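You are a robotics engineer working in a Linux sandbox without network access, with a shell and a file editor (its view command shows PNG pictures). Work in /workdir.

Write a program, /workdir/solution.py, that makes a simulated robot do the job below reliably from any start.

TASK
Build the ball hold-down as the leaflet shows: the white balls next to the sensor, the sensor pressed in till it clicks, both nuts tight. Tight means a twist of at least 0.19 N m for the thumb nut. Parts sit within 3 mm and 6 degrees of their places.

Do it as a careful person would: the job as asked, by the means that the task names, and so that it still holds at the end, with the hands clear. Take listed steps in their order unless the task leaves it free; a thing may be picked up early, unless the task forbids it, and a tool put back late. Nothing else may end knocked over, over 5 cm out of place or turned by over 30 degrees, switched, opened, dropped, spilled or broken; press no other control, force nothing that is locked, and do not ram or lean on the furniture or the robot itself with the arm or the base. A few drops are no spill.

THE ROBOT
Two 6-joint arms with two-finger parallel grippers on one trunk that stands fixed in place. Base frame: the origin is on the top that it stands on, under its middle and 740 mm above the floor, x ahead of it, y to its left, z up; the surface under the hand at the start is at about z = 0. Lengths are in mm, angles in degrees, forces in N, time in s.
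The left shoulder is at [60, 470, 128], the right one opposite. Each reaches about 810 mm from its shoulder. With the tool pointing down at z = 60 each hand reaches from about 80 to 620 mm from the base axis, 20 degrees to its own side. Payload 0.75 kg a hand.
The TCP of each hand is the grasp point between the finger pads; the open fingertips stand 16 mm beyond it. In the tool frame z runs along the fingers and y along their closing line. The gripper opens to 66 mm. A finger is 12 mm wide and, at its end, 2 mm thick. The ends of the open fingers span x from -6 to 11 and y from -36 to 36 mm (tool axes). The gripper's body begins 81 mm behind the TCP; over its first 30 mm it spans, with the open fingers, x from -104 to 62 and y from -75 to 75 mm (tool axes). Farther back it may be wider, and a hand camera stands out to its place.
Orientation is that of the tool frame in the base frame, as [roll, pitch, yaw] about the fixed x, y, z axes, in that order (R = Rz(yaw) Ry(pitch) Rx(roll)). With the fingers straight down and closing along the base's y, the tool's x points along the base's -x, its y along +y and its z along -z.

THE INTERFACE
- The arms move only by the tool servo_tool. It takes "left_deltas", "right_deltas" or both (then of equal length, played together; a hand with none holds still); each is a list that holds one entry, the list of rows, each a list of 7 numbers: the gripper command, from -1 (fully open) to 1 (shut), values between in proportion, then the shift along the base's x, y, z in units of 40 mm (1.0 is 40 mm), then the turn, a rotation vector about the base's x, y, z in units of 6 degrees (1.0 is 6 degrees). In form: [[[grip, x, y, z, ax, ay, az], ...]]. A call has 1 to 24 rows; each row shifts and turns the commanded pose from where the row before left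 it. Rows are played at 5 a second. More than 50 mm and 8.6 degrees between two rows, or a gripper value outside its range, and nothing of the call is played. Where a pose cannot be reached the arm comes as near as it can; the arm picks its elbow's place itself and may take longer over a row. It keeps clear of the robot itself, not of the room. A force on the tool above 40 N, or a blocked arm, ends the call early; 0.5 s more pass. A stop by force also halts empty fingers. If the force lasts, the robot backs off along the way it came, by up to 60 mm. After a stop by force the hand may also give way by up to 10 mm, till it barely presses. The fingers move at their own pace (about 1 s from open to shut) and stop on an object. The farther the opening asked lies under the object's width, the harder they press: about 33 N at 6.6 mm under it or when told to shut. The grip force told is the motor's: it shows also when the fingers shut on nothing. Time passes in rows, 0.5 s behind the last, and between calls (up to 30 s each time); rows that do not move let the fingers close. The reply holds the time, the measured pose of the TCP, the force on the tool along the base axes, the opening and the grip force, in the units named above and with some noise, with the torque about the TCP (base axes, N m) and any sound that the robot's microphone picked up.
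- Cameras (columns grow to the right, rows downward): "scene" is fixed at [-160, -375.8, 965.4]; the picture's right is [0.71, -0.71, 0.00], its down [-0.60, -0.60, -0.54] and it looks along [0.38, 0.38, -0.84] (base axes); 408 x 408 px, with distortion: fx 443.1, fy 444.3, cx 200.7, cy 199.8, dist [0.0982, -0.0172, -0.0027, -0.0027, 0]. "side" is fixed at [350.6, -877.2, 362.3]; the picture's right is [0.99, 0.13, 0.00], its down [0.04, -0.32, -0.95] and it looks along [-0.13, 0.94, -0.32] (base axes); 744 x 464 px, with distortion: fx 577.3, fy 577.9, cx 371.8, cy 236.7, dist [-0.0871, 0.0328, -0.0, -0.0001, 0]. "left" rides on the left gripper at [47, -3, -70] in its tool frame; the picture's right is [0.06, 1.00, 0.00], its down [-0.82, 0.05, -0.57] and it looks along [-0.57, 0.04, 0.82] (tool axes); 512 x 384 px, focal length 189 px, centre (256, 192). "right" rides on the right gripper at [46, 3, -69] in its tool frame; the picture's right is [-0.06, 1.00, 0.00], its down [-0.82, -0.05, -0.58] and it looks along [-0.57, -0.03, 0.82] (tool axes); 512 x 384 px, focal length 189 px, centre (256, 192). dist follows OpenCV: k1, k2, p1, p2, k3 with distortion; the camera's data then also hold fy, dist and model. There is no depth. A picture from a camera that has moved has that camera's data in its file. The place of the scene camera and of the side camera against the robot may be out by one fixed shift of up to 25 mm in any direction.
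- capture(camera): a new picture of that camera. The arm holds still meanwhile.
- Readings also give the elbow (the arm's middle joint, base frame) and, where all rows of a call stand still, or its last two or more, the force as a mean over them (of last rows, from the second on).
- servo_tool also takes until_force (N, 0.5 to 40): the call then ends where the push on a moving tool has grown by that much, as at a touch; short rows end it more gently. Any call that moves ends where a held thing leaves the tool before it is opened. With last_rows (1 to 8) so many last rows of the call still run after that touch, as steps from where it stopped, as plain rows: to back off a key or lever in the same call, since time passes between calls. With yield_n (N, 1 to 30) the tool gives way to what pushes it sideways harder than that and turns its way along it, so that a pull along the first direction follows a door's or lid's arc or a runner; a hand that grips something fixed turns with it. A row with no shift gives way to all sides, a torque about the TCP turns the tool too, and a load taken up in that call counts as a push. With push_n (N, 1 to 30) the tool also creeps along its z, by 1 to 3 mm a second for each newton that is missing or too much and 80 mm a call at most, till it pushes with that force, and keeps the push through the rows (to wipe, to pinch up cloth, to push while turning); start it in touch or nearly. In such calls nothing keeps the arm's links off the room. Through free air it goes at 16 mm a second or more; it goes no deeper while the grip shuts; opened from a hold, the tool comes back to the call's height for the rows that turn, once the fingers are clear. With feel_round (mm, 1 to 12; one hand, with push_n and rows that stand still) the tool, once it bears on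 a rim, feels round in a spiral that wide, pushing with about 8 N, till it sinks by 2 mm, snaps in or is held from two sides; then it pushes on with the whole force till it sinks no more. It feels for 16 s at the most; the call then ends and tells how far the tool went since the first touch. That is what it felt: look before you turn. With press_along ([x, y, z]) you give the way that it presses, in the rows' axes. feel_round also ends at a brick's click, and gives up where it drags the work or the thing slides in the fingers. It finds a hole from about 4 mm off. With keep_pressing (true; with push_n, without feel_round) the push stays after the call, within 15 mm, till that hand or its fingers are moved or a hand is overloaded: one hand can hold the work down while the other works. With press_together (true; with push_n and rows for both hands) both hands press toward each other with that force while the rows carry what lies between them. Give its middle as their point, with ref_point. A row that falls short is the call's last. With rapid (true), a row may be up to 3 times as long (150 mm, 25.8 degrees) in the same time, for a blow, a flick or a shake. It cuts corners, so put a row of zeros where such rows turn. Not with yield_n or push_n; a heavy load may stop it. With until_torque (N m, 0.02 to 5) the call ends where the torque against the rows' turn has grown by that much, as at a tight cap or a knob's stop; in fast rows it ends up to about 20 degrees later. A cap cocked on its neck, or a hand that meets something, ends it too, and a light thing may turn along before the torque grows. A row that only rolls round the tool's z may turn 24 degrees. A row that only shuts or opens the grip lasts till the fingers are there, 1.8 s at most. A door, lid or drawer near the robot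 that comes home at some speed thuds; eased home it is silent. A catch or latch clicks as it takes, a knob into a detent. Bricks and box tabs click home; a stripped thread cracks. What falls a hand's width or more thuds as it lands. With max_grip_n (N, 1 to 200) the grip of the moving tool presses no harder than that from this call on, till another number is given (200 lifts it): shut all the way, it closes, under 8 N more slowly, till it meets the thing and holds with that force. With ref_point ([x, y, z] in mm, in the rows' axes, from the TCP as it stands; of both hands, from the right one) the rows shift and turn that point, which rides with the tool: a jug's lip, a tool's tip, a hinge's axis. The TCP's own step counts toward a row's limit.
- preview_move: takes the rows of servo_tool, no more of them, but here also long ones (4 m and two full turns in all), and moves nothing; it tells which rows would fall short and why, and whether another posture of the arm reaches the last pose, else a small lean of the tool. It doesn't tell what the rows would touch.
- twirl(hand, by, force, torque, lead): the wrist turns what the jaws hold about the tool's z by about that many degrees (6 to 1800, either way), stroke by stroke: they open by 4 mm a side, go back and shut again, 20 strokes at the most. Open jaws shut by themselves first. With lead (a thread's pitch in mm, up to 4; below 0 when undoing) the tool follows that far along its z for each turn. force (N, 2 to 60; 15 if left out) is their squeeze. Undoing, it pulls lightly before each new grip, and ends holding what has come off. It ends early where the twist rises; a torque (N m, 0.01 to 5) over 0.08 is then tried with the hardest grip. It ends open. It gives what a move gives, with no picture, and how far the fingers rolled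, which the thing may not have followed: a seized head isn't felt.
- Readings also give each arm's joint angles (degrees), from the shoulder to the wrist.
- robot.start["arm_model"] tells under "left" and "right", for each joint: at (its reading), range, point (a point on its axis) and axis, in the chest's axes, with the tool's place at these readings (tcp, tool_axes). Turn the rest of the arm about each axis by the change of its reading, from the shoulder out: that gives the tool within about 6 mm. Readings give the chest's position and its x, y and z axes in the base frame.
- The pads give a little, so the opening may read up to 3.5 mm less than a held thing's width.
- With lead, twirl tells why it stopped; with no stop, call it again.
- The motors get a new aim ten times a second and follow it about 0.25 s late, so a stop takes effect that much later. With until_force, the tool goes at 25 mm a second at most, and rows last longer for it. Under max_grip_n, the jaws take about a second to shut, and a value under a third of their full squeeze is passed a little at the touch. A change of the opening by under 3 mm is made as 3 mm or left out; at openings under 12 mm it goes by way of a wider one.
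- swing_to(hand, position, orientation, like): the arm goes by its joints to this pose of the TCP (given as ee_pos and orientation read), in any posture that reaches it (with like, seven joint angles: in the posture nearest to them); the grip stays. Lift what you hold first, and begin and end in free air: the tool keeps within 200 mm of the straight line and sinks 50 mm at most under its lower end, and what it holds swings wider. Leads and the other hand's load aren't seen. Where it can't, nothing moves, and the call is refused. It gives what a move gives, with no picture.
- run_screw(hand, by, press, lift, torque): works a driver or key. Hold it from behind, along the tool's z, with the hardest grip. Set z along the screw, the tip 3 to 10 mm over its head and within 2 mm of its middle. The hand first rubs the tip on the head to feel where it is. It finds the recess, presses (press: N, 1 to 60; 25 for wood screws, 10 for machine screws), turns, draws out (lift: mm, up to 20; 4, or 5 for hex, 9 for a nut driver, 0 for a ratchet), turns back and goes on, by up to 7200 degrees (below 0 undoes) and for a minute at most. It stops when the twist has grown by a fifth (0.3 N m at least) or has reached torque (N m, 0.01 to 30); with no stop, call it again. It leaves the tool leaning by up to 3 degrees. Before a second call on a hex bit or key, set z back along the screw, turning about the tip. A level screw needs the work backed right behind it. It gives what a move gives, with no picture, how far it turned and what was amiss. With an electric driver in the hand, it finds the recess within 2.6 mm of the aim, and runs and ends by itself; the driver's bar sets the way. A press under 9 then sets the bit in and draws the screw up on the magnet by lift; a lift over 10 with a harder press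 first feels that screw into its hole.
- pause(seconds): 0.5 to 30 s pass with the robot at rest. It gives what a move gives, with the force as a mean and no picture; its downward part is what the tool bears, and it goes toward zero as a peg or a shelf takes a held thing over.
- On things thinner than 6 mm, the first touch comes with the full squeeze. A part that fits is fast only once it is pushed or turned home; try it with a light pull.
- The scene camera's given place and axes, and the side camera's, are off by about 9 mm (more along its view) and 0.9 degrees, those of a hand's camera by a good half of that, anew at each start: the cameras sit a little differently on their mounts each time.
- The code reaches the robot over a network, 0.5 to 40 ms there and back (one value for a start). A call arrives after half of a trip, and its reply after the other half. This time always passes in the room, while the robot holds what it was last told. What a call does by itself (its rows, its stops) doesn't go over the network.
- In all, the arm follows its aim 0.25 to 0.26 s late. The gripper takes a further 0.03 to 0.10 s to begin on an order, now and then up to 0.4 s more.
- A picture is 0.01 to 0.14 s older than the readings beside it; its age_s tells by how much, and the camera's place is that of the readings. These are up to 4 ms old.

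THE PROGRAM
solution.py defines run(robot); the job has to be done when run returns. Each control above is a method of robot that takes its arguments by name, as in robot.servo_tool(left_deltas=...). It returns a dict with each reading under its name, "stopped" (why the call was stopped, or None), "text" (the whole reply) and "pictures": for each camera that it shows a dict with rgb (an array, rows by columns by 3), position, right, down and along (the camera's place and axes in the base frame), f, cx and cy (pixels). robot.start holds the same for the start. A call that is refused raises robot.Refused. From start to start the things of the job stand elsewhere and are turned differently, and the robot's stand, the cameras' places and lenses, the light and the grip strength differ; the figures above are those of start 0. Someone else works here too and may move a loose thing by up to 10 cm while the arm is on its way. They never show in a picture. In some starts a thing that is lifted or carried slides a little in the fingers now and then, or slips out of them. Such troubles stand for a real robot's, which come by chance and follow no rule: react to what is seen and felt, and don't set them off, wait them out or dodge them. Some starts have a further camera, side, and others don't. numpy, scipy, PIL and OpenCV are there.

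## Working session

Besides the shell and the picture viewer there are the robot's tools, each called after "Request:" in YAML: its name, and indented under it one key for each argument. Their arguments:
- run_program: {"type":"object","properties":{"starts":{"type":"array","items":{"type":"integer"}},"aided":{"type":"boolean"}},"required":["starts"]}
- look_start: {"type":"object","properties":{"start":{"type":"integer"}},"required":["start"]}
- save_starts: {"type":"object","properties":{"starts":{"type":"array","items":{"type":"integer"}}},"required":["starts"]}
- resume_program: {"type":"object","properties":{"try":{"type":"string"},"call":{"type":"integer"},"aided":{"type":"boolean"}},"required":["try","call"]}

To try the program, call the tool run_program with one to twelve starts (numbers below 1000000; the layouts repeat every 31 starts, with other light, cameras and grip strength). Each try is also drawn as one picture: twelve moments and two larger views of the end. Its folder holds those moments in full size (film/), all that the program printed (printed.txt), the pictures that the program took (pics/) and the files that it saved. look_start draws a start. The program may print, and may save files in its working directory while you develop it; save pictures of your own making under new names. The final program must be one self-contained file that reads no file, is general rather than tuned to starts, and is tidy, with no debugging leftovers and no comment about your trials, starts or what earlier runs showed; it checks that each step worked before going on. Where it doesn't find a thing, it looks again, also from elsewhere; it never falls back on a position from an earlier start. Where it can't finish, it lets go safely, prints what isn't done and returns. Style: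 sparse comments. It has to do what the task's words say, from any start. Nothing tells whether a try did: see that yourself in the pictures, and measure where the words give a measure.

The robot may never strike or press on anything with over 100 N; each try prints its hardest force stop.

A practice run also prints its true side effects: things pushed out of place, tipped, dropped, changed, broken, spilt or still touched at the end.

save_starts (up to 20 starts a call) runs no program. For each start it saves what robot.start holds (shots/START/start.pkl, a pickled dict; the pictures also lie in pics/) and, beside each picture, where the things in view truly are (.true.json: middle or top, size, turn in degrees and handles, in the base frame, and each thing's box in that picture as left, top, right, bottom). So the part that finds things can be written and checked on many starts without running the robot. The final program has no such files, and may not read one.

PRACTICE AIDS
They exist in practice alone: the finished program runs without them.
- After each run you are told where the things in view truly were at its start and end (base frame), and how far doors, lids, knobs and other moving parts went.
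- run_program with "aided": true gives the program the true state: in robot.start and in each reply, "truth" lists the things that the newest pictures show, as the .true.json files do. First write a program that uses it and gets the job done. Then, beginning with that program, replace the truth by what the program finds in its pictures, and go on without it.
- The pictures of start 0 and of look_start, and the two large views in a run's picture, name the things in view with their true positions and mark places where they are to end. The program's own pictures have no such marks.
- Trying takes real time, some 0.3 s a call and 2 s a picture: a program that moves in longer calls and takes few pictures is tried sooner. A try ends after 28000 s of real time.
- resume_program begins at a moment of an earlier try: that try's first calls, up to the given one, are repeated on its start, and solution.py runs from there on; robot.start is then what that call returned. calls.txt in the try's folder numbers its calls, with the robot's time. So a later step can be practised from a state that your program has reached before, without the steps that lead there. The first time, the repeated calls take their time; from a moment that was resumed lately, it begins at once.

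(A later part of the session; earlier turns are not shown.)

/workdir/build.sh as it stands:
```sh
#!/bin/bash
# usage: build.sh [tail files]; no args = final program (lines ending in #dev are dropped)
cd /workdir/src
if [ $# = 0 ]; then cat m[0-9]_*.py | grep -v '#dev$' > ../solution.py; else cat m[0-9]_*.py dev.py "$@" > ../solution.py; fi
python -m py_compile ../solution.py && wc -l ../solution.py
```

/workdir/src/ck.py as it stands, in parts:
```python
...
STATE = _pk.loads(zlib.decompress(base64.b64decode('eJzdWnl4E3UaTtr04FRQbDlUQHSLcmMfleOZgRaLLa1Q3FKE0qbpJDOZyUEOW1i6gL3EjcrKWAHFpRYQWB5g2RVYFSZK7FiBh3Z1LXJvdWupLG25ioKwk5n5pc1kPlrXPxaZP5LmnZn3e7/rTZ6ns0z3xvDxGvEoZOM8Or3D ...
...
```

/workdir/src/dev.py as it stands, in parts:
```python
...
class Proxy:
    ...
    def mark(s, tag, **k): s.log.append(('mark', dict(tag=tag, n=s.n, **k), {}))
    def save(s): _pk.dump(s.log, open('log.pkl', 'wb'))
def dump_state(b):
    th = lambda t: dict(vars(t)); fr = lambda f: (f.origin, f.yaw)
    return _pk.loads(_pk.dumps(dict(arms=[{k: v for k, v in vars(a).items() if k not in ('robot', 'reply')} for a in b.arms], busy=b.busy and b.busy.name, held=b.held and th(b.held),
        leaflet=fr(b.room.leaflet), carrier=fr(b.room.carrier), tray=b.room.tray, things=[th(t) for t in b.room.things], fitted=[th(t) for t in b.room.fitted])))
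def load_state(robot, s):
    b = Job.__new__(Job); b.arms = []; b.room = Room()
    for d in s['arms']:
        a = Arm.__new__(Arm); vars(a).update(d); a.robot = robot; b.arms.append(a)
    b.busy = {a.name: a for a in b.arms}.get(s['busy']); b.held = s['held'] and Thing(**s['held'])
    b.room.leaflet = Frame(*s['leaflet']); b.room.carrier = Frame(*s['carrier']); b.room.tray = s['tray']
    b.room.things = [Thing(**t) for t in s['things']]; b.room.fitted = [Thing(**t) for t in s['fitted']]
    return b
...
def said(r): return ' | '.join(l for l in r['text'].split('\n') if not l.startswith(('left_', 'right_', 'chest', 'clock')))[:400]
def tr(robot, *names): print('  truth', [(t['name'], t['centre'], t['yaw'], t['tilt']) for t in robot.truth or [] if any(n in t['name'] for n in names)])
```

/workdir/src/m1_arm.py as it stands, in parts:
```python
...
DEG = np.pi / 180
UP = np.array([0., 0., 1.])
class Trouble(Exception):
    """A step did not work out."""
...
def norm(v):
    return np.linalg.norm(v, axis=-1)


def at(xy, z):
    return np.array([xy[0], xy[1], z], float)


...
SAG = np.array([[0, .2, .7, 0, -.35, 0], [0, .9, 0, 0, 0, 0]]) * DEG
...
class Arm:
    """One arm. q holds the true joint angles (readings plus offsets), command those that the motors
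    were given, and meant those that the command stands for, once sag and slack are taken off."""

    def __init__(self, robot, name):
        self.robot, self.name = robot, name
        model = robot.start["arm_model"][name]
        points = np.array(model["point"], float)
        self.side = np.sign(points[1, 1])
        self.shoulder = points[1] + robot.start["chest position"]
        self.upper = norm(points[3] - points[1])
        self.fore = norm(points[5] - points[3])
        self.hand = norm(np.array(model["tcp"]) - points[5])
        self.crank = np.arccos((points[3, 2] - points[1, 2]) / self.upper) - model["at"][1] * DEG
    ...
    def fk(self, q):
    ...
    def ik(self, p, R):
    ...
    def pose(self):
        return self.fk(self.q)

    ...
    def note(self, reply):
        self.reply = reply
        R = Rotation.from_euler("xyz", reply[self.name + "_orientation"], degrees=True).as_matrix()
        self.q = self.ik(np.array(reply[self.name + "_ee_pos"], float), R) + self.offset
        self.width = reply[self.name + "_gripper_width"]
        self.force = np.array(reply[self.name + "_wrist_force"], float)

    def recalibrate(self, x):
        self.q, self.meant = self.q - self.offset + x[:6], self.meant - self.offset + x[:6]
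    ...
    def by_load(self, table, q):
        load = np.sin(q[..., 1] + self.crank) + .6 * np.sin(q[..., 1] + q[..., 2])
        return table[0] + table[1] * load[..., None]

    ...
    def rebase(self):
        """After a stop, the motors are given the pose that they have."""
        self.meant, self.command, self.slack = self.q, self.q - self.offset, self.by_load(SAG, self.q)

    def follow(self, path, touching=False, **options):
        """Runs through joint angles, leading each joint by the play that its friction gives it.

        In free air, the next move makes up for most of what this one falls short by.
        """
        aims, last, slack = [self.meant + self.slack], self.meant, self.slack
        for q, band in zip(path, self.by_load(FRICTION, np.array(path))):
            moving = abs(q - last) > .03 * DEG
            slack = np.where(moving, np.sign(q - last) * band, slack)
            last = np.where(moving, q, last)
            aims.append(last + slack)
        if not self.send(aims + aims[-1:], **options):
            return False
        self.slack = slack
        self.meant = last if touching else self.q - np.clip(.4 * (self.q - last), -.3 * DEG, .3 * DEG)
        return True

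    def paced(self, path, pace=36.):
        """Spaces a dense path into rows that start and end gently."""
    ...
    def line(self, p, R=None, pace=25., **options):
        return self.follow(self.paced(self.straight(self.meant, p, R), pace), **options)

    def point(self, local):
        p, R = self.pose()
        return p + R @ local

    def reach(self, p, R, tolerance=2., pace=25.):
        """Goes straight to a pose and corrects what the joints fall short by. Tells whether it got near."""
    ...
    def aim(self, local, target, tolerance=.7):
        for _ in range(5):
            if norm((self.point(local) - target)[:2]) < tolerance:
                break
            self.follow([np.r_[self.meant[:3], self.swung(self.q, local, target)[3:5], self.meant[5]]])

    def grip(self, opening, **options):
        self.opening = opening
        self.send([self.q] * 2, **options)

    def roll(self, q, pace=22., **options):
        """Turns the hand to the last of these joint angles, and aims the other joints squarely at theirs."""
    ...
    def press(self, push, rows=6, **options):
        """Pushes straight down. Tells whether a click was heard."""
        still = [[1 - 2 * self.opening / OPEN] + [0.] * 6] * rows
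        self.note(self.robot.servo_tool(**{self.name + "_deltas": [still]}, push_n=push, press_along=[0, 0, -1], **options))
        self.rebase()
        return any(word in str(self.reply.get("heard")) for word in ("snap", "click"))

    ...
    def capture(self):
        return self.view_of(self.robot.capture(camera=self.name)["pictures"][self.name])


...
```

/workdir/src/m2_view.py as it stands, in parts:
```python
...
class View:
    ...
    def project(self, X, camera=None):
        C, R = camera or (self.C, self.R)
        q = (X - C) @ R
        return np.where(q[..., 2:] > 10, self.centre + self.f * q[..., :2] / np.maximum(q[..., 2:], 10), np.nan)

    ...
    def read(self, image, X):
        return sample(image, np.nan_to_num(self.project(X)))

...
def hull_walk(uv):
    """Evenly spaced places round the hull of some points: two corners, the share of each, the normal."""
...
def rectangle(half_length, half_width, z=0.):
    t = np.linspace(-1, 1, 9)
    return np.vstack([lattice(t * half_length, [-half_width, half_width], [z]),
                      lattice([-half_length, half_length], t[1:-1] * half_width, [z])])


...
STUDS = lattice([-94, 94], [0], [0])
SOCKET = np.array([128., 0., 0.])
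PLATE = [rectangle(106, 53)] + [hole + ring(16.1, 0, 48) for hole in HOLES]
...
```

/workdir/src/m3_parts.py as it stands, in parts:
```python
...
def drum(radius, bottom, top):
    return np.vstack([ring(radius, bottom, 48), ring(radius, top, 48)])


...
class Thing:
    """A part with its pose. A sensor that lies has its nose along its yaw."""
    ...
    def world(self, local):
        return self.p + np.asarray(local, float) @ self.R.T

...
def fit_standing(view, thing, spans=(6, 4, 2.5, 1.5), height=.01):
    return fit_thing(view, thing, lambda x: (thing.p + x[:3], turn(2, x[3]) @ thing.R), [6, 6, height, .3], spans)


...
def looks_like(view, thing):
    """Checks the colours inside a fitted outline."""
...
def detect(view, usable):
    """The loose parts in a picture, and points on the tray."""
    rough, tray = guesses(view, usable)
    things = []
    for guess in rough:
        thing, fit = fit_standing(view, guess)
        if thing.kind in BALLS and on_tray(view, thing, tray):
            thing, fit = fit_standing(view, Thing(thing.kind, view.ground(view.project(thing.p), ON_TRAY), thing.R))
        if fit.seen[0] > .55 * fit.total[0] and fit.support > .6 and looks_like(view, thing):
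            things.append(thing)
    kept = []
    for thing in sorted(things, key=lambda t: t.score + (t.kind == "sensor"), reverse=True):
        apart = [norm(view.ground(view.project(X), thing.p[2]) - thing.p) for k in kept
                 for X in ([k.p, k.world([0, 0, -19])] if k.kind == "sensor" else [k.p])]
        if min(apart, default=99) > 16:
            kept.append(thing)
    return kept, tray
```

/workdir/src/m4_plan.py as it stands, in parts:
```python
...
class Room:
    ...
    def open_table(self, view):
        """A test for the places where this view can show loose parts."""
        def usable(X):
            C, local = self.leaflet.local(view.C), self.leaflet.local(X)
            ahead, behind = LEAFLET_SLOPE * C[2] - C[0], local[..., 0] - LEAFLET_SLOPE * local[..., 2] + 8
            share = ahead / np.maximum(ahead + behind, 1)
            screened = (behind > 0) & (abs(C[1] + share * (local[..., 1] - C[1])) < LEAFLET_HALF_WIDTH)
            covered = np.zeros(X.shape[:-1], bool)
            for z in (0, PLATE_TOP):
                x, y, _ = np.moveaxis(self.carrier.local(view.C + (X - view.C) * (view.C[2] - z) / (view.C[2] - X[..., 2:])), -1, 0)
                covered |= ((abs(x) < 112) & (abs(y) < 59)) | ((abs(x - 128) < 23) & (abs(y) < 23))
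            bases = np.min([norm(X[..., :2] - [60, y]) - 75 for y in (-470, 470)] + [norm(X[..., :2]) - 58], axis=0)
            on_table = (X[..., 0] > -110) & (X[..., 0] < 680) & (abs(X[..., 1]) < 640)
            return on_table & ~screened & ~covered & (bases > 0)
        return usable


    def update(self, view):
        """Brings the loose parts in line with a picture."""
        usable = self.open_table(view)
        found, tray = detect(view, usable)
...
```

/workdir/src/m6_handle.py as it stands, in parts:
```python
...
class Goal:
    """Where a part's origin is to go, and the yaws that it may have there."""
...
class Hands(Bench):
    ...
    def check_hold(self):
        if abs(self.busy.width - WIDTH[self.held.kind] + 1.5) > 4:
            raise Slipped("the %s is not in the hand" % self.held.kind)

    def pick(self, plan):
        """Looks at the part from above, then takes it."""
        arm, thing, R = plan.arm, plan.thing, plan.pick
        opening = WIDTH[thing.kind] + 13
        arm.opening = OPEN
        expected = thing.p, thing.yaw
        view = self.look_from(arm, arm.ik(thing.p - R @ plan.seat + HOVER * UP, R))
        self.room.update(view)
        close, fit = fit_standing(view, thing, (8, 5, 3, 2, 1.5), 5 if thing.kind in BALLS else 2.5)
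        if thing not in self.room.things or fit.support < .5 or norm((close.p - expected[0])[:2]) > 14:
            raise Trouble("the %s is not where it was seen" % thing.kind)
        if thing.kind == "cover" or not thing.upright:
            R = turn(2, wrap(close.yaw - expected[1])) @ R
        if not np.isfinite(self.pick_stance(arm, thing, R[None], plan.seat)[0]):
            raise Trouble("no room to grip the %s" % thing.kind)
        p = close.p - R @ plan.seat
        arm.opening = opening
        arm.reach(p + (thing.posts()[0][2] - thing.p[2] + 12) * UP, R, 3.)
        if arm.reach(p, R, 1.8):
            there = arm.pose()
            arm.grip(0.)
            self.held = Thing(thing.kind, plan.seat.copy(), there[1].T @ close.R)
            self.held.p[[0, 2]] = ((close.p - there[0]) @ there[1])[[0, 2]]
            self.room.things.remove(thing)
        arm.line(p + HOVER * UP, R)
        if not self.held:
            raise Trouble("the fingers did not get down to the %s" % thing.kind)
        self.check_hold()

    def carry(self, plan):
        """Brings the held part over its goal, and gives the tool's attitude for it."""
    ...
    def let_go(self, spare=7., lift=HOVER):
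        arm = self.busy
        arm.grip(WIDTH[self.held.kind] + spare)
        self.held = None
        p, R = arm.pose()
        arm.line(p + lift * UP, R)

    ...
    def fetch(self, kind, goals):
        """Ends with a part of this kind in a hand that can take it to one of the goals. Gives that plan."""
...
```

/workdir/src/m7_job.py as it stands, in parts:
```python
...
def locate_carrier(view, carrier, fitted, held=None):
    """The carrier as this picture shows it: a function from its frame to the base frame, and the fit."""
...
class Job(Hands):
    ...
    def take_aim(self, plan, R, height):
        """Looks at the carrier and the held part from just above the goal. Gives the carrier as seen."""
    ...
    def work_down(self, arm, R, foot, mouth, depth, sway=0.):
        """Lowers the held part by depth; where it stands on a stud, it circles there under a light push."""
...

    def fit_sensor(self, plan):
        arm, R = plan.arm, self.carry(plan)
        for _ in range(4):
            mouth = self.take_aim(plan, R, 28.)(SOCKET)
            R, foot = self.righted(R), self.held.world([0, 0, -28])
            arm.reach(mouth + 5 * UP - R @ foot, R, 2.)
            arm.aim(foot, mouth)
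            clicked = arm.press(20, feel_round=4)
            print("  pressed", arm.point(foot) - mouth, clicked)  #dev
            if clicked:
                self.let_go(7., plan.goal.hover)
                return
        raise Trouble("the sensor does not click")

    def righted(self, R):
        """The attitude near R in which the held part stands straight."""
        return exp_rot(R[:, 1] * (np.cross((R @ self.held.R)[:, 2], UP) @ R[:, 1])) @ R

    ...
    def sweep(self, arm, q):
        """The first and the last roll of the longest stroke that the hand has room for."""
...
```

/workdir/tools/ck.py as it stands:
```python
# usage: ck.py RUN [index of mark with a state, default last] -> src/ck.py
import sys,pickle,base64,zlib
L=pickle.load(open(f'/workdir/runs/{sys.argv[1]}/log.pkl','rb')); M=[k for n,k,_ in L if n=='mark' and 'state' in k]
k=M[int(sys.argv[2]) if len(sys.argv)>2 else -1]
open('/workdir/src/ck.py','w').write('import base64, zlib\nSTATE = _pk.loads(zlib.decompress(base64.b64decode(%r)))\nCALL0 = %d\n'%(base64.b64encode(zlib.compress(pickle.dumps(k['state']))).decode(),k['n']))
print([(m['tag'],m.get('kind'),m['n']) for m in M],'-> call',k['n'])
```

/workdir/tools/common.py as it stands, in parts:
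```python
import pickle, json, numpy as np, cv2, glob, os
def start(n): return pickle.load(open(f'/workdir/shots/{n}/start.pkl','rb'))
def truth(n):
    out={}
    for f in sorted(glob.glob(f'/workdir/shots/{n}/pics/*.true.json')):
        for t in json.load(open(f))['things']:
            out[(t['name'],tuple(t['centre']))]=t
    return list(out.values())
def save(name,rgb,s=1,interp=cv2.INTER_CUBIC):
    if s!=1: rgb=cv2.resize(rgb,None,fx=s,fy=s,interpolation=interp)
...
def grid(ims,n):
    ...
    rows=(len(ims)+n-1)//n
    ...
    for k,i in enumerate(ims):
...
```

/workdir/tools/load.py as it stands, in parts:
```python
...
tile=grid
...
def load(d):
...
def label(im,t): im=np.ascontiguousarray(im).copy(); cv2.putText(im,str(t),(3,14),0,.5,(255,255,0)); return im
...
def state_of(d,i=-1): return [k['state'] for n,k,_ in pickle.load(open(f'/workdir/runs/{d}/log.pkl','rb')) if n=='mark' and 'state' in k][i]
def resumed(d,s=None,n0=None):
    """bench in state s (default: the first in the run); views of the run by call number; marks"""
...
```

```bash
cd /workdir; python - <<'EOF'
import re
def sub(f,a,b,c=1):
    s=open(f).read(); assert s.count(a)>=1,(f,a); open(f,'w').write(s.replace(a,b) if c==0 else s.replace(a,b,c))
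f='src/m1_arm.py'
sub(f,'''        """After a stop, the motors are given the pose that they have."""
        self.meant, self.command, self.slack = self.q, self.q - self.offset, self.by_load(SAG, self.q)
''','''        """After a stop the motors hold the pose that they have; the next free move tells their command."""
        self.meant, self.slack, self.lost = self.q, np.zeros(6), True
        self.command = self.q - self.offset - self.by_load(SAG, self.q)
''')
sub(f,'''        self.meant = last if touching else self.q - np.clip(.4 * (self.q - last), -.3 * DEG, .3 * DEG)
''','''        self.meant = last if touching else self.q - np.clip(.4 * (self.q - last), -.3 * DEG, .3 * DEG)
        if self.lost and not touching and len(path) > 5:
            self.command, self.lost = self.q - self.offset - self.by_load(SAG, self.q) + slack, False
''')
sub(f,'''    and meant those that the command stands for, once sag and slack are taken off."""
''' if False else '''once sag and slack are taken off."""

''','''once sag and slack are taken off."""
    lost = False

''')
sub(f,'''        self.force = np.array(reply[self.name + "_wrist_force"], float)
''','''        self.force = np.array(reply[self.name + "_wrist_force"], float)
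        self.twist = -np.array(reply[self.name + "_ft_torque"], float) @ R[:, 2]
''')
f='src/m3_parts.py'
sub(f,'''        thing, fit = fit_standing(view, guess)
''','''        thing, fit = fit_standing(view, guess, height=2.5 if guess.kind == "cover" else .01)
''')
f='src/m6_handle.py'
sub(f,'''        if thing not in self.room.things or fit.support < .5 or norm((close.p - expected[0])[:2]) > 14:
            raise''','''        if fit.support < .5 or not looks_like(view, close) or norm((close.p - expected[0])[:2]) > 14:
            if norm(thing.p - expected[0]) < 5:
                self.room.forget(thing)
            raise''')
sub(f,'''            self.room.things.remove(thing)
        arm.line''','''            self.room.forget(thing)
        arm.line''')
f='src/m4_plan.py'
sub(f,'''        return usable


    def update''','''        return usable

    def forget(self, thing):
        self.things = [other for other in self.things if other is not thing]

    def update''')
f='src/m7_job.py'
s=open(f).read()
a=s.index('    def fit_sensor'); b=s.index('    def righted')
s=s[:a]+'''    def fit_sensor(self, plan):
        arm, R = plan.arm, self.carry(plan)
        for _ in range(4):
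            mouth = self.take_aim(plan, R, 28.)(SOCKET)
            R, foot = self.righted(R), self.held.world([0, 0, -28])
            if self.work_down(arm, R, foot, mouth, 14.):
                for push in (14, 20, 26, 32):
                    clicked = arm.press(push)
                    print("  pressed", push, arm.point(foot) - mouth, clicked, arm.force, said(arm.reply))  #dev
                    if clicked:
                        self.let_go(7., plan.goal.hover)
                        return
        raise Trouble("the sensor does not click")

'''+s[b:]
open(f,'w').write(s)
EOF
cat > src/x2.py <<'EOF'
def run(robot):
    robot = Proxy(robot)
    try:
        b = load_state(robot, STATE)
        for step in (b.sensor, b.cover):
            step(); robot.mark('state', kind=step.__name__, state=dump_state(b)); print(step.__name__, robot.n, b.busy.reply['clock']); b.busy.capture(); tr(robot, 'carrier', 'sensor', 'cover')
    except Exception: _tb.print_exc()
    finally: robot.save()
EOF
cd tools; python ck.py 024_start29 | tr -d '\n' | tail -c 900; echo; python - <<'EOF'
import pickle
L=pickle.load(open('/workdir/runs/024_start29/log.pkl','rb')); M=[k for n,k,_ in L if n=='mark' and 'state' in k]
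print([(i,m['kind'],m['n']) for i,m in enumerate(M) if m['tag']=='state'])
EOF
```

```text
[('state', 'set_up', 48), ('fetched', 'cup', 54), ('fetched', 'cup', 70), ('fetched', 'cup', 87), ('fetched', 'cup', 104), ('fetched', 'cup', 121), ('fetched', 'cup', 141), ('state', 'cups', 152), ('fetched', 'steel', 160), ('fetched', 'steel', 176), ('fetched', 'steel', 189), ('fetched', 'steel', 202), ('fetched', 'white', 216), ('fetched', 'white', 230), ('state', 'balls', 237), ('fetched', 'sensor', 268), ('state', 'sensor', 302), ('state', 'cover', 305), ('fetched', 'nut', 312), ('fetched', 'nut', 384), ('state', 'nuts', 393)] -> call 393
[(0, 'set_up', 48), (7, 'cups', 152), (14, 'balls', 237), (16, 'sensor', 302), (17, 'cover', 305), (20, 'nuts', 393)]
```

```bash
cd /workdir/tools; python ck.py 024_start29 14 >/dev/null; cd ..; ./build.sh ck.py x2.py
```

```text
1520 ../solution.py
```

Request:
resume_program:
  try: "024_start29"
  call: 237
  aided: true

```text
start 29: the program ran to its end; ended at 475 s after 65 calls; force stops 0; side effects: none; picture: runs/025_start29/film.png
truly, at the start (base frame, mm): ball carrier middle [298.0, 12.0, 31.0], turned -69.0 degrees; ball cup middle [94.0, 75.0, 11.0], turned -105.0 degrees; ball cup middle [117.0, -96.0, 11.0], turned 33.0 degrees; ball cup middle [236.0, 200.0, 11.0], turned -109.0 degrees; ball cup middle [212.0, 424.0, 11.0], turned -54.0 degrees; ball cup middle [540.0, 135.0, 11.0], turned -130.0 degrees; ball cup middle [447.0, 110.0, 11.0], turned -42.0 degrees; steel ball middle [290.0, -270.0, 22.0], turned -90.0 degrees; steel ball middle [178.0, -158.0, 13.0], turned 85.0 degrees; steel ball middle [296.0, -334.0, 25.0], turned 148.0 degrees; steel ball middle [126.0, -256.0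, 13.0], turned -11.0 degrees; nylon ball middle [422.0, -111.0, 13.0], turned -97.0 degrees; nylon ball middle [174.0, -232.0, 13.0], turned -177.0 degrees; ball cover middle [390.0, 271.0, 14.0], turned -87.0 degrees; thumb nut middle [394.0, -208.0, 7.0], turned 150.0 degrees; thumb nut middle [433.0, -334.0, 7.0], turned -120.0 degrees
truly, at the end (base frame, mm): ball carrier middle [298.0, 12.0, 31.0], turned -69.0 degrees; ball cup middle [266.0, 21.0, 25.0], turned -76.0 degrees; ball cup middle [335.0, -11.0, 25.0], turned 32.0 degrees; ball cup middle [298.0, 90.0, 25.0], turned -109.0 degrees; ball cup middle [317.0, 39.0, 25.0], turned -66.0 degrees; ball cup middle [285.0, -30.0, 25.0], turned -67.0 degrees; ball cup middle [247.0, 71.0, 25.0], turned 50.0 degrees; steel ball middle [317.0, 39.0, 23.0], turned -74.0 degrees; steel ball middle [266.0, 21.0, 23.0], turned 63.0 degrees; steel ball middle [298.0, 90.0, 23.0], turned -129.0 degrees; steel ball middle [247.0, 71.0, 23.0], turned 24.0 degrees; nylon ball middle [285.0, -30.0, 23.0], turned -144.0 degrees; nylon ball middle [335.0, -11.0, 23.0], turned -149.0 degrees; ball cover middle [291.0, 31.0, 54.0], turned -70.0 degrees; thumb nut middle [394.0, -208.0, 7.0], turned 150.0 degrees; thumb nut middle [433.0, -334.0, 7.0], turned -120.0 degrees
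  relay sensor right [ 345.5 -362.2   13. ] [ 140. -240.   13.] True
  relay sensor right [ 140. -240.   13.] [ 170. -210.   28.] False
  down [ 0.1 -0.6  3.5] [ 1.1 -0.9 -7.3] [  0.9  -0.8 -11.3] [  0.8  -0.5 -12.2]
  pressed 14 [  0.8   0.3 -18.5] True [-3.3 -4.6 16.7] right joints allow a turn about the tool's z of: [230.0, -110.0] | heard: snap
sensor 282 449.7
  truth [('ball carrier', [298.0, 12.0, 31.0], -69.0, 0), ('ball cover', [390.0, 271.0, 14.0], -87.0, 0)]
  down [ 0.2 -0.6  3.8] [-0.1  0.8 -4. ] [  0.3   1.5 -10.2] [  0.4   1.5 -15.3] [  0.5   1.8 -20.5]
cover 301 475.1
  truth [('ball carrier', [298.0, 12.0, 31.0], -69.0, 0), ('ball cover', [291.0, 31.0, 54.0], -70.0, 0)]
```

```bash
cd /workdir; ls runs | tail -3; tail -3 runs/025_start29/calls.txt
cat > src/x3.py <<'EOF'
def run(robot):
    robot = Proxy(robot)
    try:
        b = load_state(robot, STATE); c = b.room.carrier
        plan = b.fetch("nut", [Goal(c.world(s + 28 * UP), ("plate", "studs"), place=s + 28 * UP, hover=24., tilts=(0,)) for s in STUDS])
        arm, R = plan.arm, b.carry(plan)
        p0 = b.take_aim(plan, R, 22.)(plan.goal.place * [1, 1, 0] + 37 * UP); foot = b.held.world([0, 0, -7]); seat = np.array([0, 0, 13.])
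        print(b.work_down(arm, b.righted(R), foot, p0, 9.), arm.name, arm.lost)
        nut = Thing("nut", arm.point(b.held.p), np.eye(3))
        first, last = b.sweep(arm, arm.q); print(first / DEG, last / DEG)
        def tru(): return ' '.join('%d %d %d y%d t%d' % (*t['centre'], t['yaw'], t['tilt']) for t in robot.truth if (t['name'] == 'thumb nut' and t['centre'][2] > 30) or t['name'] == 'ball carrier')
        def T(): return 'T %.2f lag %.2f' % (arm.twist, (arm.command[5] + arm.offset[5] - arm.q[5]) / DEG)
        def over(roll): return np.r_[arm.ik(nut.p + seat, R)[:5], roll]
        def regrip(roll):
            nonlocal nut
            arm.grip(40.); arm.roll(over(roll)); e0 = arm.point(seat) - nut.p
            for k in range(3):
                nut, fit = fit_standing(arm.capture(), nut, (10, 6, 3, 2, 1.5), 2.)
                e = arm.point(seat) - nut.p
                if norm(e[:2]) < 1.2 and abs(e[2]) < 2: break
                arm.follow([over(roll)])
            print('back', e0, k, e, 'nut', nut.p, '%.2f' % fit.support, T(), tru())
        for s in range(8):
            regrip(first)
            arm.grip(0., max_grip_n=5); ok = arm.roll(over(last))
            print('   fwd %.0f' % (arm.q[5] / DEG), arm.point(seat) - nut.p, T(), arm.force, arm.width, arm.reply[arm.name + '_gripper_force'], arm.reply['stopped'] or '', arm.reply.get('heard', ''))
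            if arm.twist > .1: break
        regrip(first)
        arm.grip(0., max_grip_n=200)
        for i in range(14):
            arm.roll(np.r_[arm.meant[:5], arm.meant[5] + 4 * DEG]); arm.capture()
            print('      %.1f' % (arm.q[5] / DEG), T(), arm.force, tru(), arm.reply.get('heard', ''))
            if arm.twist > .45: break
        b.let_go(14., 24.); arm.capture()
    except Exception: _tb.print_exc()
    finally: robot.save()
EOF
cd tools; python ck.py 025_start29 -1 | tail -c 200; cd ..; ./build.sh ck.py x3.py
```

```text
024_start13
024_start29
025_start29
300 473.8 s servo_tool
301 475.1 s servo_tool
302 475.1 s capture
[('fetched', 'sensor', 269), ('state', 'sensor', 282), ('fetched', 'cover', 290), ('state', 'cover', 301)] -> call 301
1548 ../solution.py
```

Request:
resume_program:
  try: "025_start29"
  call: 301
  aided: true

```text
start 29: the program ran to its end; ended at 638 s after 122 calls; force stops 0; side effects: none; picture: runs/026_start29/film.png
truly, at the start (base frame, mm): ball carrier middle [298.0, 12.0, 31.0], turned -69.0 degrees; ball cup middle [94.0, 75.0, 11.0], turned -105.0 degrees; ball cup middle [117.0, -96.0, 11.0], turned 33.0 degrees; ball cup middle [236.0, 200.0, 11.0], turned -109.0 degrees; ball cup middle [212.0, 424.0, 11.0], turned -54.0 degrees; ball cup middle [540.0, 135.0, 11.0], turned -130.0 degrees; ball cup middle [447.0, 110.0, 11.0], turned -42.0 degrees; steel ball middle [290.0, -270.0, 22.0], turned -90.0 degrees; steel ball middle [178.0, -158.0, 13.0], turned 85.0 degrees; steel ball middle [296.0, -334.0, 25.0], turned 148.0 degrees; steel ball middle [126.0, -256.0, 13.0], turned -11.0 degrees; nylon ball middle [422.0, -111.0, 13.0], turned -97.0 degrees; nylon ball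 middle [174.0, -232.0, 13.0], turned -177.0 degrees; ball cover middle [390.0, 271.0, 14.0], turned -87.0 degrees; thumb nut middle [394.0, -208.0, 7.0], turned 150.0 degrees; thumb nut middle [433.0, -334.0, 7.0], turned -120.0 degrees
truly, at the end (base frame, mm): ball carrier middle [293.0, -7.0, 31.0], turned -75.0 degrees; ball cup middle [262.0, 5.0, 25.0], turned -82.0 degrees; ball cup middle [328.0, -33.0, 25.0], turned 26.0 degrees; ball cup middle [300.0, 71.0, 25.0], turned -109.0 degrees; ball cup middle [314.0, 19.0, 25.0], turned -71.0 degrees; ball cup middle [275.0, -47.0, 25.0], turned -74.0 degrees; ball cup middle [248.0, 57.0, 25.0], turned 44.0 degrees; steel ball middle [314.0, 19.0, 23.0], turned -79.0 degrees; steel ball middle [262.0, 5.0, 23.0], turned 57.0 degrees; steel ball middle [300.0, 71.0, 23.0], turned -131.0 degrees; steel ball middle [248.0, 57.0, 23.0], turned 18.0 degrees; nylon ball middle [275.0, -47.0, 23.0], turned -151.0 degrees; nylon ball middle [328.0, -33.0, 23.0], turned -155.0 degrees; ball cover middle [288.0, 11.0, 54.0], turned -75.0 degrees; thumb nut middle [429.0, -91.0, 7.0], turned -23.0 degrees; thumb nut middle [433.0, -334.0, 7.0], turned -120.0 degrees
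6] [ 0.4  2.5 -1.4] [ 2.4  3.6 -1.3] [ 2.7  3.4 -1.3]
False right False
-150.0 150.0
back [ 0.9 -0.6  4.5] 1 [-1.1  0.1  0.4] nut [329.3 -53.9  65.3] 0.16 T -0.03 lag -0.05 298 12 31 y-69 t0 325 -48 58 y161 t90
   fwd 149 [ 1.5 -1.8  1.9] T 0.02 lag 0.64 [-1.4 -2.2 -0.8] 10.7 5.4  
back [0.4 0.  1.6] 2 [4.7 2.  4.5] nut [320.1 -59.8  49.7] 0.29 T 0.04 lag 0.46 298 12 31 y-69 t0 343 -55 58 y-25 t90
   fwd 149 [ 0.2 -1.1  1.3] T 0.05 lag 0.78 [-0.4 -1.9 -0.1] 5.5 6.9  
back [-0.6  0.6  1.8] 2 [-1.3  0.9  0.8] nut [317.5 -62.3  47.9] 0.21 T 0.01 lag -0.16 297 10 31 y-70 t0
   fwd 149 [2.  0.6 1.2] T 0.06 lag 1.00 [0.8 0.5 0.1] 5.5 6.5  
back [-0.3  0.9  0.9] 2 [-0.6  1.1  1. ] nut [316.3 -63.4  47.9] 0.22 T 0.01 lag 0.81 297 9 31 y-71 t0
   fwd 150 [ 1.8 -1.1  1.7] T 0.08 lag 0.62 [-0.7 -0.3  1.4] 5.5 6.4  
back [-0.2  0.   1.3] 1 [0.3 1.1 1.1] nut [314.5 -65.3  47.4] 0.20 T -0.03 lag 0.16 296 8 31 y-71 t0
   fwd 150 [ 1.3 -2.6  1.9] T 0.05 lag 0.69 [-1.  -1.   0.6] 5.5 5.1  
back [ 0.5 -0.9  1.3] 2 [-0.9  0.2  0.2] nut [312.8 -68.4  48.5] 0.20 T 0.02 lag -0.49 295 5 31 y-72 t0
   fwd 149 [ 1.6 -5.2  1. ] T 0.08 lag 0.80 [-2.1 -2.5  0.2] 5.5 6.0  
back [ 1.1 -2.2  0.3] 1 [-0.   1.   0.8] nut [311.  -73.   47.9] 0.20 T -0.01 lag -0.13 295 1 31 y-73 t0
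   fwd 149 [ 1.2 -4.5  1. ] T 0.05 lag 0.55 [-2.2 -1.5  0.5] 5.5 6.1  
back [ 0.5 -1.9  0.9] 2 [-0.1  1.1  0.7] nut [309.1 -77.3  47.9] 0.21 T -0.04 lag -0.09 294 -3 31 y-74 t0
   fwd 149 [0.6 1.8 1.3] T 0.03 lag 0.45 [1.3 3.6 1.2] 3.8 5.9  
back [ 2.4 -2.6  0.8] 1 [0.6 0.8 0.6] nut [306.1 -81.6  47.9] 0.23 T -0.07 lag -0.08 293 -7 31 y-75 t0
      -146.8 T 0.12 lag 0.72 [-1.6  1.9 -0.8] 293 -7 31 y-75 t0 
      -142.8 T 0.07 lag 0.72 [-1.2  2.3  1.5] 293 -7 31 y-75 t0 
      -138.9 T 0.13 lag 0.80 [-1.3  2.2 -0.3] 293 -7 31 y-75 t0 
      -134.6 T 0.08 lag 0.53 [ 1.2  5.  -0.6] 293 -7 31 y-75 t0 
      -130.7 T 0.10 lag 0.62 [1.5 4.8 0.5] 293 -7 31 y-75 t0 
      -126.6 T 0.09 lag 0.55 [-0.6  4.4  0.4] 293 -7 31 y-75 t0 
      -122.8 T 0.10 lag 0.68 [-0.6  4.2  0.7] 293 -7 31 y-75 t0 
      -118.8 T 0.12 lag 0.75 [0.2 3.8 0.7] 293 -7 31 y-75 t0 
      -114.9 T 0.15 lag 0.78 [0.1 5.4 0.6] 293 -7 31 y-75 t0 
      -110.8 T 0.12 lag 0.75 [-0.2  5.3  1. ] 293 -7 31 y-75 t0 
      -107.2 T 0.09 lag 1.12 [0.5 5.4 1.6] 293 -7 31 y-75 t0 
      -103.0 T 0.08 lag 0.90 [1.2 5.8 3.7] 293 -7 31 y-75 t0 
      -98.9 T 0.06 lag 0.79 [1.2 6.2 3. ] 293 -7 31 y-75 t0 
      -94.8 T 0.07 lag 0.73 [1.3 6.5 5. ] 293 -7 31 y-75 t0
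```

```bash
cd /workdir/tools; head -5 ../runs/026_start29/printed.txt; cat > t.py <<'EOF'
from load import *
b=resumed('026_start29',state_of('025_start29',-1),301)
for n,(nm,k,rep) in b.replies.items():
    if n<330: print(n,nm,len(list(k.values())[0][0]) if nm=='servo_tool' else '',rep.get('right_ee_pos'),rep.get('right_wrist_force'),rep.get('right_gripper_width'),[(t['centre'],t['tilt']) for t in rep.get('truth') or [] if 'nut' in t['name'] and t['centre'][2]>20])
for m in b.marks: print({k:v for k,v in m.items() if k!='state'})
ims=[label(cv2.resize(np.clip(v.rgb[120:320,156:356]*1.3,0,255).astype(np.uint8),None,fx=2.2,fy=2.2,interpolation=cv2.INTER_CUBIC),n) for n,v in list(b.V.items())[:6]]
save('a.png',tile(ims,3))
EOF
python t.py; grep -n "def save" -A3 common.py
```

```text
  down [-0.6  0.2  3.5] [-0.4  1.5 -1.6] [ 0.4  2.5 -1.4] [ 2.4  3.6 -1.3] [ 2.7  3.4 -1.3]
False right False
-150.0 150.0
back [ 0.9 -0.6  4.5] 1 [-1.1  0.1  0.4] nut [329.3 -53.9  65.3] 0.16 T -0.03 lag -0.05 298 12 31 y-69 t0 325 -48 58 y161 t90
   fwd 149 [ 1.5 -1.8  1.9] T 0.02 lag 0.64 [-1.4 -2.2 -0.8] 10.7 5.4  
302 servo_tool 16 [266.6, -453.9, 250.8] [0.1, 0.4, 0.4] 32.3 []
303 servo_tool 12 [390.8, -205.4, 69.2] [-1.7, -2.1, -0.3] 65.9 []
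304 capture  None None None []
305 servo_tool 4 [394.1, -208.7, 40.6] [0.4, 0.8, 1.0] 39.1 []
306 servo_tool 3 [393.5, -207.9, 21.7] [0.9, 1.5, 1.1] 39.1 []
307 servo_tool 1 [393.6, -207.9, 21.6] [0.3, 0.2, 4.7] 24.6 []
308 servo_tool 4 [394.3, -207.2, 73.6] [-0.2, -0.4, -1.8] 24.6 [([395.0, -207.0, 59.0], 0)]
309 servo_tool 9 [322.4, -59.5, 89.8] [-1.3, -3.0, -0.7] 24.6 [([323.0, -61.0, 76.0], 1)]
310 servo_tool 2 [322.7, -56.3, 87.6] [-2.2, -2.3, 0.0] 24.6 [([323.0, -57.0, 74.0], 0)]
311 capture  None None None [([323.0, -57.0, 74.0], 0)]
312 servo_tool 2 [325.8, -57.8, 86.2] [2.3, 2.8, 0.1] 24.6 [([326.0, -58.0, 72.0], 2)]
313 servo_tool 2 [323.0, -55.9, 86.6] [1.5, 3.2, -1.3] 24.6 [([323.0, -56.0, 73.0], 2)]
314 servo_tool 6 [323.3, -54.8, 81.5] [-1.8, -1.4, 8.6] 24.6 [([323.0, -55.0, 68.0], 1)]
315 servo_tool 18 [324.0, -53.9, 81.7] [-3.9, -4.7, 6.1] 24.6 [([324.0, -54.0, 68.0], 1)]
316 servo_tool 19 [326.0, -52.9, 81.8] [-4.2, -4.2, 4.3] 24.6 [([326.0, -53.0, 68.0], 1)]
317 servo_tool 20 [326.3, -53.0, 81.8] [-3.2, -4.2, 5.9] 24.6 [([327.0, -53.0, 68.0], 1)]
318 servo_tool 1 [326.8, -53.0, 81.7] [-0.2, 0.0, -0.5] 39.7 [([325.0, -47.0, 58.0], 90)]
319 servo_tool 6 [327.3, -53.3, 84.6] [-1.9, -1.8, -0.3] 39.7 [([325.0, -47.0, 58.0], 90)]
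320 capture  None None None [([325.0, -47.0, 58.0], 90)]
321 servo_tool 2 [329.5, -50.8, 77.2] [-1.3, -1.9, 0.5] 39.7 [([325.0, -48.0, 58.0], 90)]
322 capture  None None None [([325.0, -48.0, 58.0], 90)]
323 servo_tool 1 [328.9, -46.9, 77.8] [-0.8, 1.8, 0.9] 13.4 [([324.0, -49.0, 59.0], 77)]
324 servo_tool 15 [332.0, -52.6, 78.7] [-1.4, -2.2, -0.8] 10.7 [([334.0, -64.0, 59.0], 90)]
325 servo_tool 1 [332.7, -51.1, 79.4] [0.9, 0.9, -1.0] 39.9 [([334.0, -62.0, 58.0], 90)]
326 servo_tool 15 [331.0, -50.9, 78.4] [0.8, -0.6, 0.4] 39.9 [([343.0, -55.0, 58.0], 90)]
327 capture  None None None [([343.0, -55.0, 58.0], 90)]
328 servo_tool 2 [326.5, -53.5, 68.7] [2.7, 3.3, -0.5] 39.9 [([343.0, -55.0, 58.0], 90)]
329 capture  None None None [([343.0, -55.0, 58.0], 90)]
{'tag': 'plate', 'n': 311, 'x': array([ 0.74,  0.36, -0.52, -0.  , -0.  , -0.  ]), 'support': np.float64(0.5018050541516246), 'matched': array([104.,   2.,   1.,  12.,   3.,  11.,   6.])}
{'tag': 'hand', 'n': 311, 'x': array([ 0.45, -0.18,  1.37, -0.  ,  0.03,  0.  ]), 'support': np.float64(0.9230769230769231), 'held': {'kind': 'nut', 'p': array([-0.09,  0.  , 13.23]), 'R': array([[-0.6, -0.8, -0. ],
       [-0.8,  0.6, -0. ],
       [ 0. ,  0. , -1. ]]), 'score': 0.0, 'trust': 1, 'seen_from': inf}}
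9:def save(name,rgb,s=1,interp=cv2.INTER_CUBIC):
10-    if s!=1: rgb=cv2.resize(rgb,None,fx=s,fy=s,interpolation=interp)
11-    cv2.imwrite('/workdir/v/'+name,cv2.cvtColor(np.ascontiguousarray(rgb),cv2.COLOR_RGB2BGR))
12-def grid(ims,n):
```

```bash
cd /workdir
cat > src/x4.py <<'EOF'
def run(robot):
    robot = Proxy(robot)
    try:
        b = load_state(robot, STATE); c = b.room.carrier
        plan = b.fetch("nut", [Goal(c.world(s + 28 * UP), ("plate", "studs"), place=s + 28 * UP, hover=24., tilts=(0,)) for s in STUDS])
        arm, R = plan.arm, b.carry(plan)
        def tru(): return ' '.join('%d %d %d y%d t%d' % (*t['centre'], t['yaw'], t['tilt']) for t in robot.truth if (t['name'] == 'thumb nut' and t['centre'][2] > 30) or t['name'] == 'ball carrier')
        for off in [(0, 0), (0, -1), (1, -1), (1, -2), (0, -2), (-1, -2), (2, -1), (2, -3), (0, -4), (-2, -1), (3, 0), (0, 1)]:
            mouth = b.take_aim(plan, R, 22.)(plan.goal.place * [1, 1, 0] + 35 * UP); foot = b.held.world([0, 0, -7])
            R = b.righted(R); aim = mouth + at(off, 0)
            arm.reach(aim + 3 * UP - R @ foot, R, 2.); arm.aim(foot, aim, .5); e0 = arm.point(foot) - mouth
            arm.line(arm.fk(arm.meant)[0] - (e0[2] + 5) * UP, None, 3., touching=True); e1 = arm.point(foot) - mouth
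            print(off, 'm', mouth, e0, e1, arm.force, tru(), end=' ')
            if e1[2] > -2:
                t0 = arm.reply['clock']; arm.press(8, 2, feel_round=4)
                print('\n     feel', arm.point(foot) - mouth, '%.1fs' % (arm.reply['clock'] - t0), tru(), str(arm.reply['stopped'])[:50], end='')
            print()
            p, Rn = arm.pose(); arm.line(p + 14 * UP, Rn, 4.); b.check_hold()
    except Exception: _tb.print_exc()
    finally: robot.save()
EOF
./build.sh ck.py x4.py
```

```text
1532 ../solution.py
```

Request:
resume_program:
  try: "025_start29"
  call: 301
  aided: true

```text
start 29: the program ran to its end; ended at 684 s after 129 calls; force stops 0; side effects: hd nut1 is still touched; picture: runs/027_start29/film.png
truly, at the start (base frame, mm): ball carrier middle [298.0, 12.0, 31.0], turned -69.0 degrees; ball cup middle [94.0, 75.0, 11.0], turned -105.0 degrees; ball cup middle [117.0, -96.0, 11.0], turned 33.0 degrees; ball cup middle [236.0, 200.0, 11.0], turned -109.0 degrees; ball cup middle [212.0, 424.0, 11.0], turned -54.0 degrees; ball cup middle [540.0, 135.0, 11.0], turned -130.0 degrees; ball cup middle [447.0, 110.0, 11.0], turned -42.0 degrees; steel ball middle [290.0, -270.0, 22.0], turned -90.0 degrees; steel ball middle [178.0, -158.0, 13.0], turned 85.0 degrees; steel ball middle [296.0, -334.0, 25.0], turned 148.0 degrees; steel ball middle [126.0, -256.0, 13.0], turned -11.0 degrees; nylon ball middle [422.0, -111.0, 13.0], turned -97.0 degrees; nylon ball middle [174.0, -232.0, 13.0], turned -177.0 degrees; ball cover middle [390.0, 271.0, 14.0], turned -87.0 degrees; thumb nut middle [394.0, -208.0, 7.0], turned 150.0 degrees; thumb nut middle [433.0, -334.0, 7.0], turned -120.0 degrees
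truly, at the end (base frame, mm): ball carrier middle [276.0, 12.0, 31.0], turned -80.0 degrees; ball cup middle [246.0, 26.0, 25.0], turned -89.0 degrees; ball cup middle [309.0, -17.0, 25.0], turned 23.0 degrees; ball cup middle [289.0, 89.0, 25.0], turned -119.0 degrees; ball cup middle [299.0, 36.0, 25.0], turned -76.0 degrees; ball cup middle [256.0, -27.0, 25.0], turned -77.0 degrees; ball cup middle [236.0, 79.0, 25.0], turned 40.0 degrees; steel ball middle [299.0, 36.0, 23.0], turned -83.0 degrees; steel ball middle [246.0, 26.0, 23.0], turned 37.0 degrees; steel ball middle [289.0, 89.0, 23.0], turned -139.0 degrees; steel ball middle [236.0, 79.0, 23.0], turned 14.0 degrees; nylon ball middle [256.0, -27.0, 23.0], turned -154.0 degrees; nylon ball middle [309.0, -17.0, 23.0], turned -158.0 degrees; ball cover middle [272.0, 31.0, 54.0], turned -79.0 degrees; thumb nut middle [325.0, -49.0, 80.0], turned 168.0 degrees; thumb nut middle [433.0, -334.0, 7.0], turned -120.0 degrees
5.3] [-0.3  0.   0.9] 297 11 31 y-70 t0 322 -60 63 y166 t1 
(1, -1) m [320.3 -60.3  60.9] [ 1.2 -1.2  1.3] [ 1.2 -0.7 -1.1] [-0.1 -0.8  2.9] 297 11 31 y-70 t0 323 -59 67 y166 t0 
     feel [ -3.   -3.5 -13.5] 17.5s 296 7 31 y-72 t0 319 -63 58 y165 t0 None
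  poor plate fit 0.31864406779661014 [ 6.4 -2.4 -0.9 -0.   0.  -0.1]
(1, -2) m [321.8 -64.3  59.5] [ 2.5 -3.  -0.2] [ 3.3 -1.9 -1.7] [0.5 0.2 0.3] 290 4 31 y-74 t0 327 -65 66 y165 t2 
     feel [ 10.5  -0.9 -16.1] 3.3s 290 4 31 y-74 t0 334 -64 51 y166 t2 stopped in row 2 (right hand): it sank and bears a
  poor plate fit 0.30584192439862545 [ 5.4 -1.3 -3.5 -0.   0.  -0.1]
(0, -2) m [320.8 -63.8  55.3] [-0.1 -1.8  3.2] [ 1.2 -0.6  3.2] [-2.8 -3.1 14.4] 290 4 31 y-74 t0 324 -63 66 y165 t1 
     feel [ 10.    7.2 -11.1] 8.9s 290 4 31 y-74 t0 332 -55 52 y165 t4 stopped in row 2 (right hand): it sank and bears a
  poor plate fit 0.28716216216216217 [ 6.5 -2.2 -1.5  0.   0.  -0.1]
(-1, -2) m [320.9 -64.5  58.7] [-0.8 -2.3  1.7] [-0.7 -3.1 -1.1] [-1.6 -3.  10.9] 290 4 31 y-74 t0 322 -66 65 y165 t0 
     feel [-3.1 -9.  -3.2] 16.7s 289 3 31 y-75 t0 319 -72 64 y166 t9 None
  poor plate fit 0.31521739130434784 [-3.3 -4.  -3.3 -0.   0.  -0.1]
(2, -1) m [305.4 -68.   55.9] [ 1.4 -0.7  4.9] [2.6 0.5 4.8] [-3.7 -3.7 22.3] 282 3 31 y-78 t0 309 -64 67 y167 t3 
     feel [  5.1 -11.8  -2.9] 15.2s 282 3 31 y-78 t0 311 -76 61 y170 t29 stopped in row 2 (right hand): it sank and bears a
  poor plate fit 0.2974910394265233 [-2.4 -3.5 -5.1  0.   0.  -0.1]
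(2, -3) m [305.7 -68.1  52.8] [-0.1  0.6  2.3] [-0.   0.6  2.2] [ 5.3 -4.1 15.7] 277 12 31 y-79 t0 307 -63 59 y167 t24 
     feel [-3.5 -6.1 -3.2] 10.4s 276 12 31 y-80 t0 303 -69 53 y167 t23 stopped in row 2 (right hand): it sank and bears a
  poor plate fit 0.08360128617363344 [-1.9  0.9 -0.2 -0.  -0.   0. ]
(0, -4) m [320.5 -58.3  61. ] [-0.  -3.6  2.7] [-0.7 -4.3 -5.6] [ 0.5  0.  -0.6] 276 12 31 y-80 t0 321 -58 59 y168 t19 
  poor plate fit 0.07961783439490445 [-1.7  0.9 -1.4 -0.  -0.   0. ]
(-2, -1) m [320.6 -58.4  59.9] [-1.3 -1.8 -1.6] [-1.3 -1.5 -5.3] [-1.3 -3.9 -1.3] 276 12 31 y-80 t0 320 -55 58 y168 t18 
  poor plate fit 0.09235668789808917 [-3.6  0.6 -1.1 -0.  -0.  -0. ]
(3, 0) m [314.5 -60.2  60.1] [ 3.1 -0.1 -0.3] [ 3.2  0.3 -2. ] [0.1 0.3 0.4] 276 12 31 y-80 t0 319 -56 62 y168 t17 
  poor plate fit 0.06818181818181818 [ 0.4  1.4  1.9 -0.  -0.   0. ]
(0, 1) m [322.4 -58.2  62.9] [-0.3  1.4 -0.2] [ 0.6  2.9 -3.4] [1.7 1.  0.2] 276 12 31 y-80 t0 324 -51 64 y168 t19
```

```bash
cd /workdir/tools; head -5 ../runs/027_start29/printed.txt; cat > t.py <<'EOF'
from load import *
b=resumed('027_start29',state_of('025_start29',-1),301)
ims=[]
for m in b.marks:
    if m['tag']=='plate': print(m['n'],m['x'][:3],m['x'][3:]/DEG,m['support'],m['matched'])
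for n in list(b.V)[1:3]:
    v=b.V[n]; c=b.room.carrier
    world,fit=locate_carrier(v,c,b.room.fitted,Thing('nut',np.array([0,0,13.]),np.diag([1,-1,-1.])))
    im=cv2.resize(np.clip(v.rgb*1.3,0,255).astype(np.uint8),None,fx=2,fy=2,interpolation=cv2.INTER_CUBIC)
    for o in [v.project(world(PLATE[0])),v.project(world(STUDS[1]+drum(3,21,35))),v.project(world(rectangle(106,42,21)))]:
        a,bb,t,nn=hull_walk(o)
        for p in (o[a]*(1-t)+o[bb]*t)[::2]*2+.5: cv2.circle(im,(int(round(p[0])),int(round(p[1]))),1,(255,0,0),-1)
    ims.append(im)
save('a.png',tile(ims,2))
EOF
python t.py
```

```text
(0, 0) m [322.5 -59.2  60.8] [-0.8  0.8  2.2] [-0.1  2.8  1.4] [-1.3 -3.2  8. ] 298 12 31 y-69 t0 324 -53 68 y167 t3 
     feel [ 1.1 -1.8 -9.5] 9.9s 298 12 31 y-69 t0 325 -58 58 y167 t0 stopped in row 2 (right hand): it sank and bears a
(0, -1) m [319.9 -60.5  61.2] [-0.1 -0.8  2.6] [ 0.3 -1.3 -5.3] [-0.3  0.   0.9] 297 11 31 y-70 t0 322 -60 63 y166 t1 
(1, -1) m [320.3 -60.3  60.9] [ 1.2 -1.2  1.3] [ 1.2 -0.7 -1.1] [-0.1 -0.8  2.9] 297 11 31 y-70 t0 323 -59 67 y166 t0 
     feel [ -3.   -3.5 -13.5] 17.5s 296 7 31 y-72 t0 319 -63 58 y165 t0 None
311 [ 0.72  0.22 -0.72] [-0.22 -0.31 -0.03] 0.52 [103.   3.   0.  14.   6.  11.   6.]
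323 [-0.28 -0.56 -0.28] [ 0.25 -0.32 -0.9 ] 0.5477941176470589 [116.   0.   4.  15.   5.   8.   1.]
332 [-0.37 -0.42 -0.41] [-0.23 -0.18 -0.76] 0.5522388059701493 [117.   0.   0.  13.   6.  12.   0.]
340 [ 6.4  -2.44 -0.92] [-0.85  0.38 -4.43] 0.31864406779661014 [77.  0.  3.  1.  5.  8.  0.]
351 [ 5.4  -1.25 -3.48] [-0.4   1.38 -4.4 ] 0.30584192439862545 [76.  0.  4.  1.  0.  8.  0.]
358 [ 6.53 -2.19 -1.51] [ 0.08  0.45 -4.77] 0.28716216216216217 [75.  0.  4.  2.  1.  3.  0.]
365 [-3.31 -3.98 -3.34] [-0.03  1.1  -8.43] 0.31521739130434784 [73.  0.  2.  2.  5.  5.  0.]
379 [-2.44 -3.53 -5.13] [ 0.71  1.78 -8.55] 0.2974910394265233 [71.  0.  2.  1.  6.  3.  0.]
393 [-1.92  0.92 -0.23] [-0.55 -0.17  0.24] 0.08360128617363344 [15.  2.  0.  4.  2.  3.  0.]
398 [-1.71  0.92 -1.42] [-0.2  -0.18  0.3 ] 0.07961783439490445 [14.  1.  0.  4.  1.  4.  1.]
412 [-3.59  0.55 -1.13] [-0.08 -0.11 -2.39] 0.09235668789808917 [17.  0.  0.  4.  0.  5.  3.]
423 [0.41 1.36 1.9 ] [-0.02 -0.02  0.11] 0.06818181818181818 [9. 1. 0. 3. 0. 6. 2.]
```

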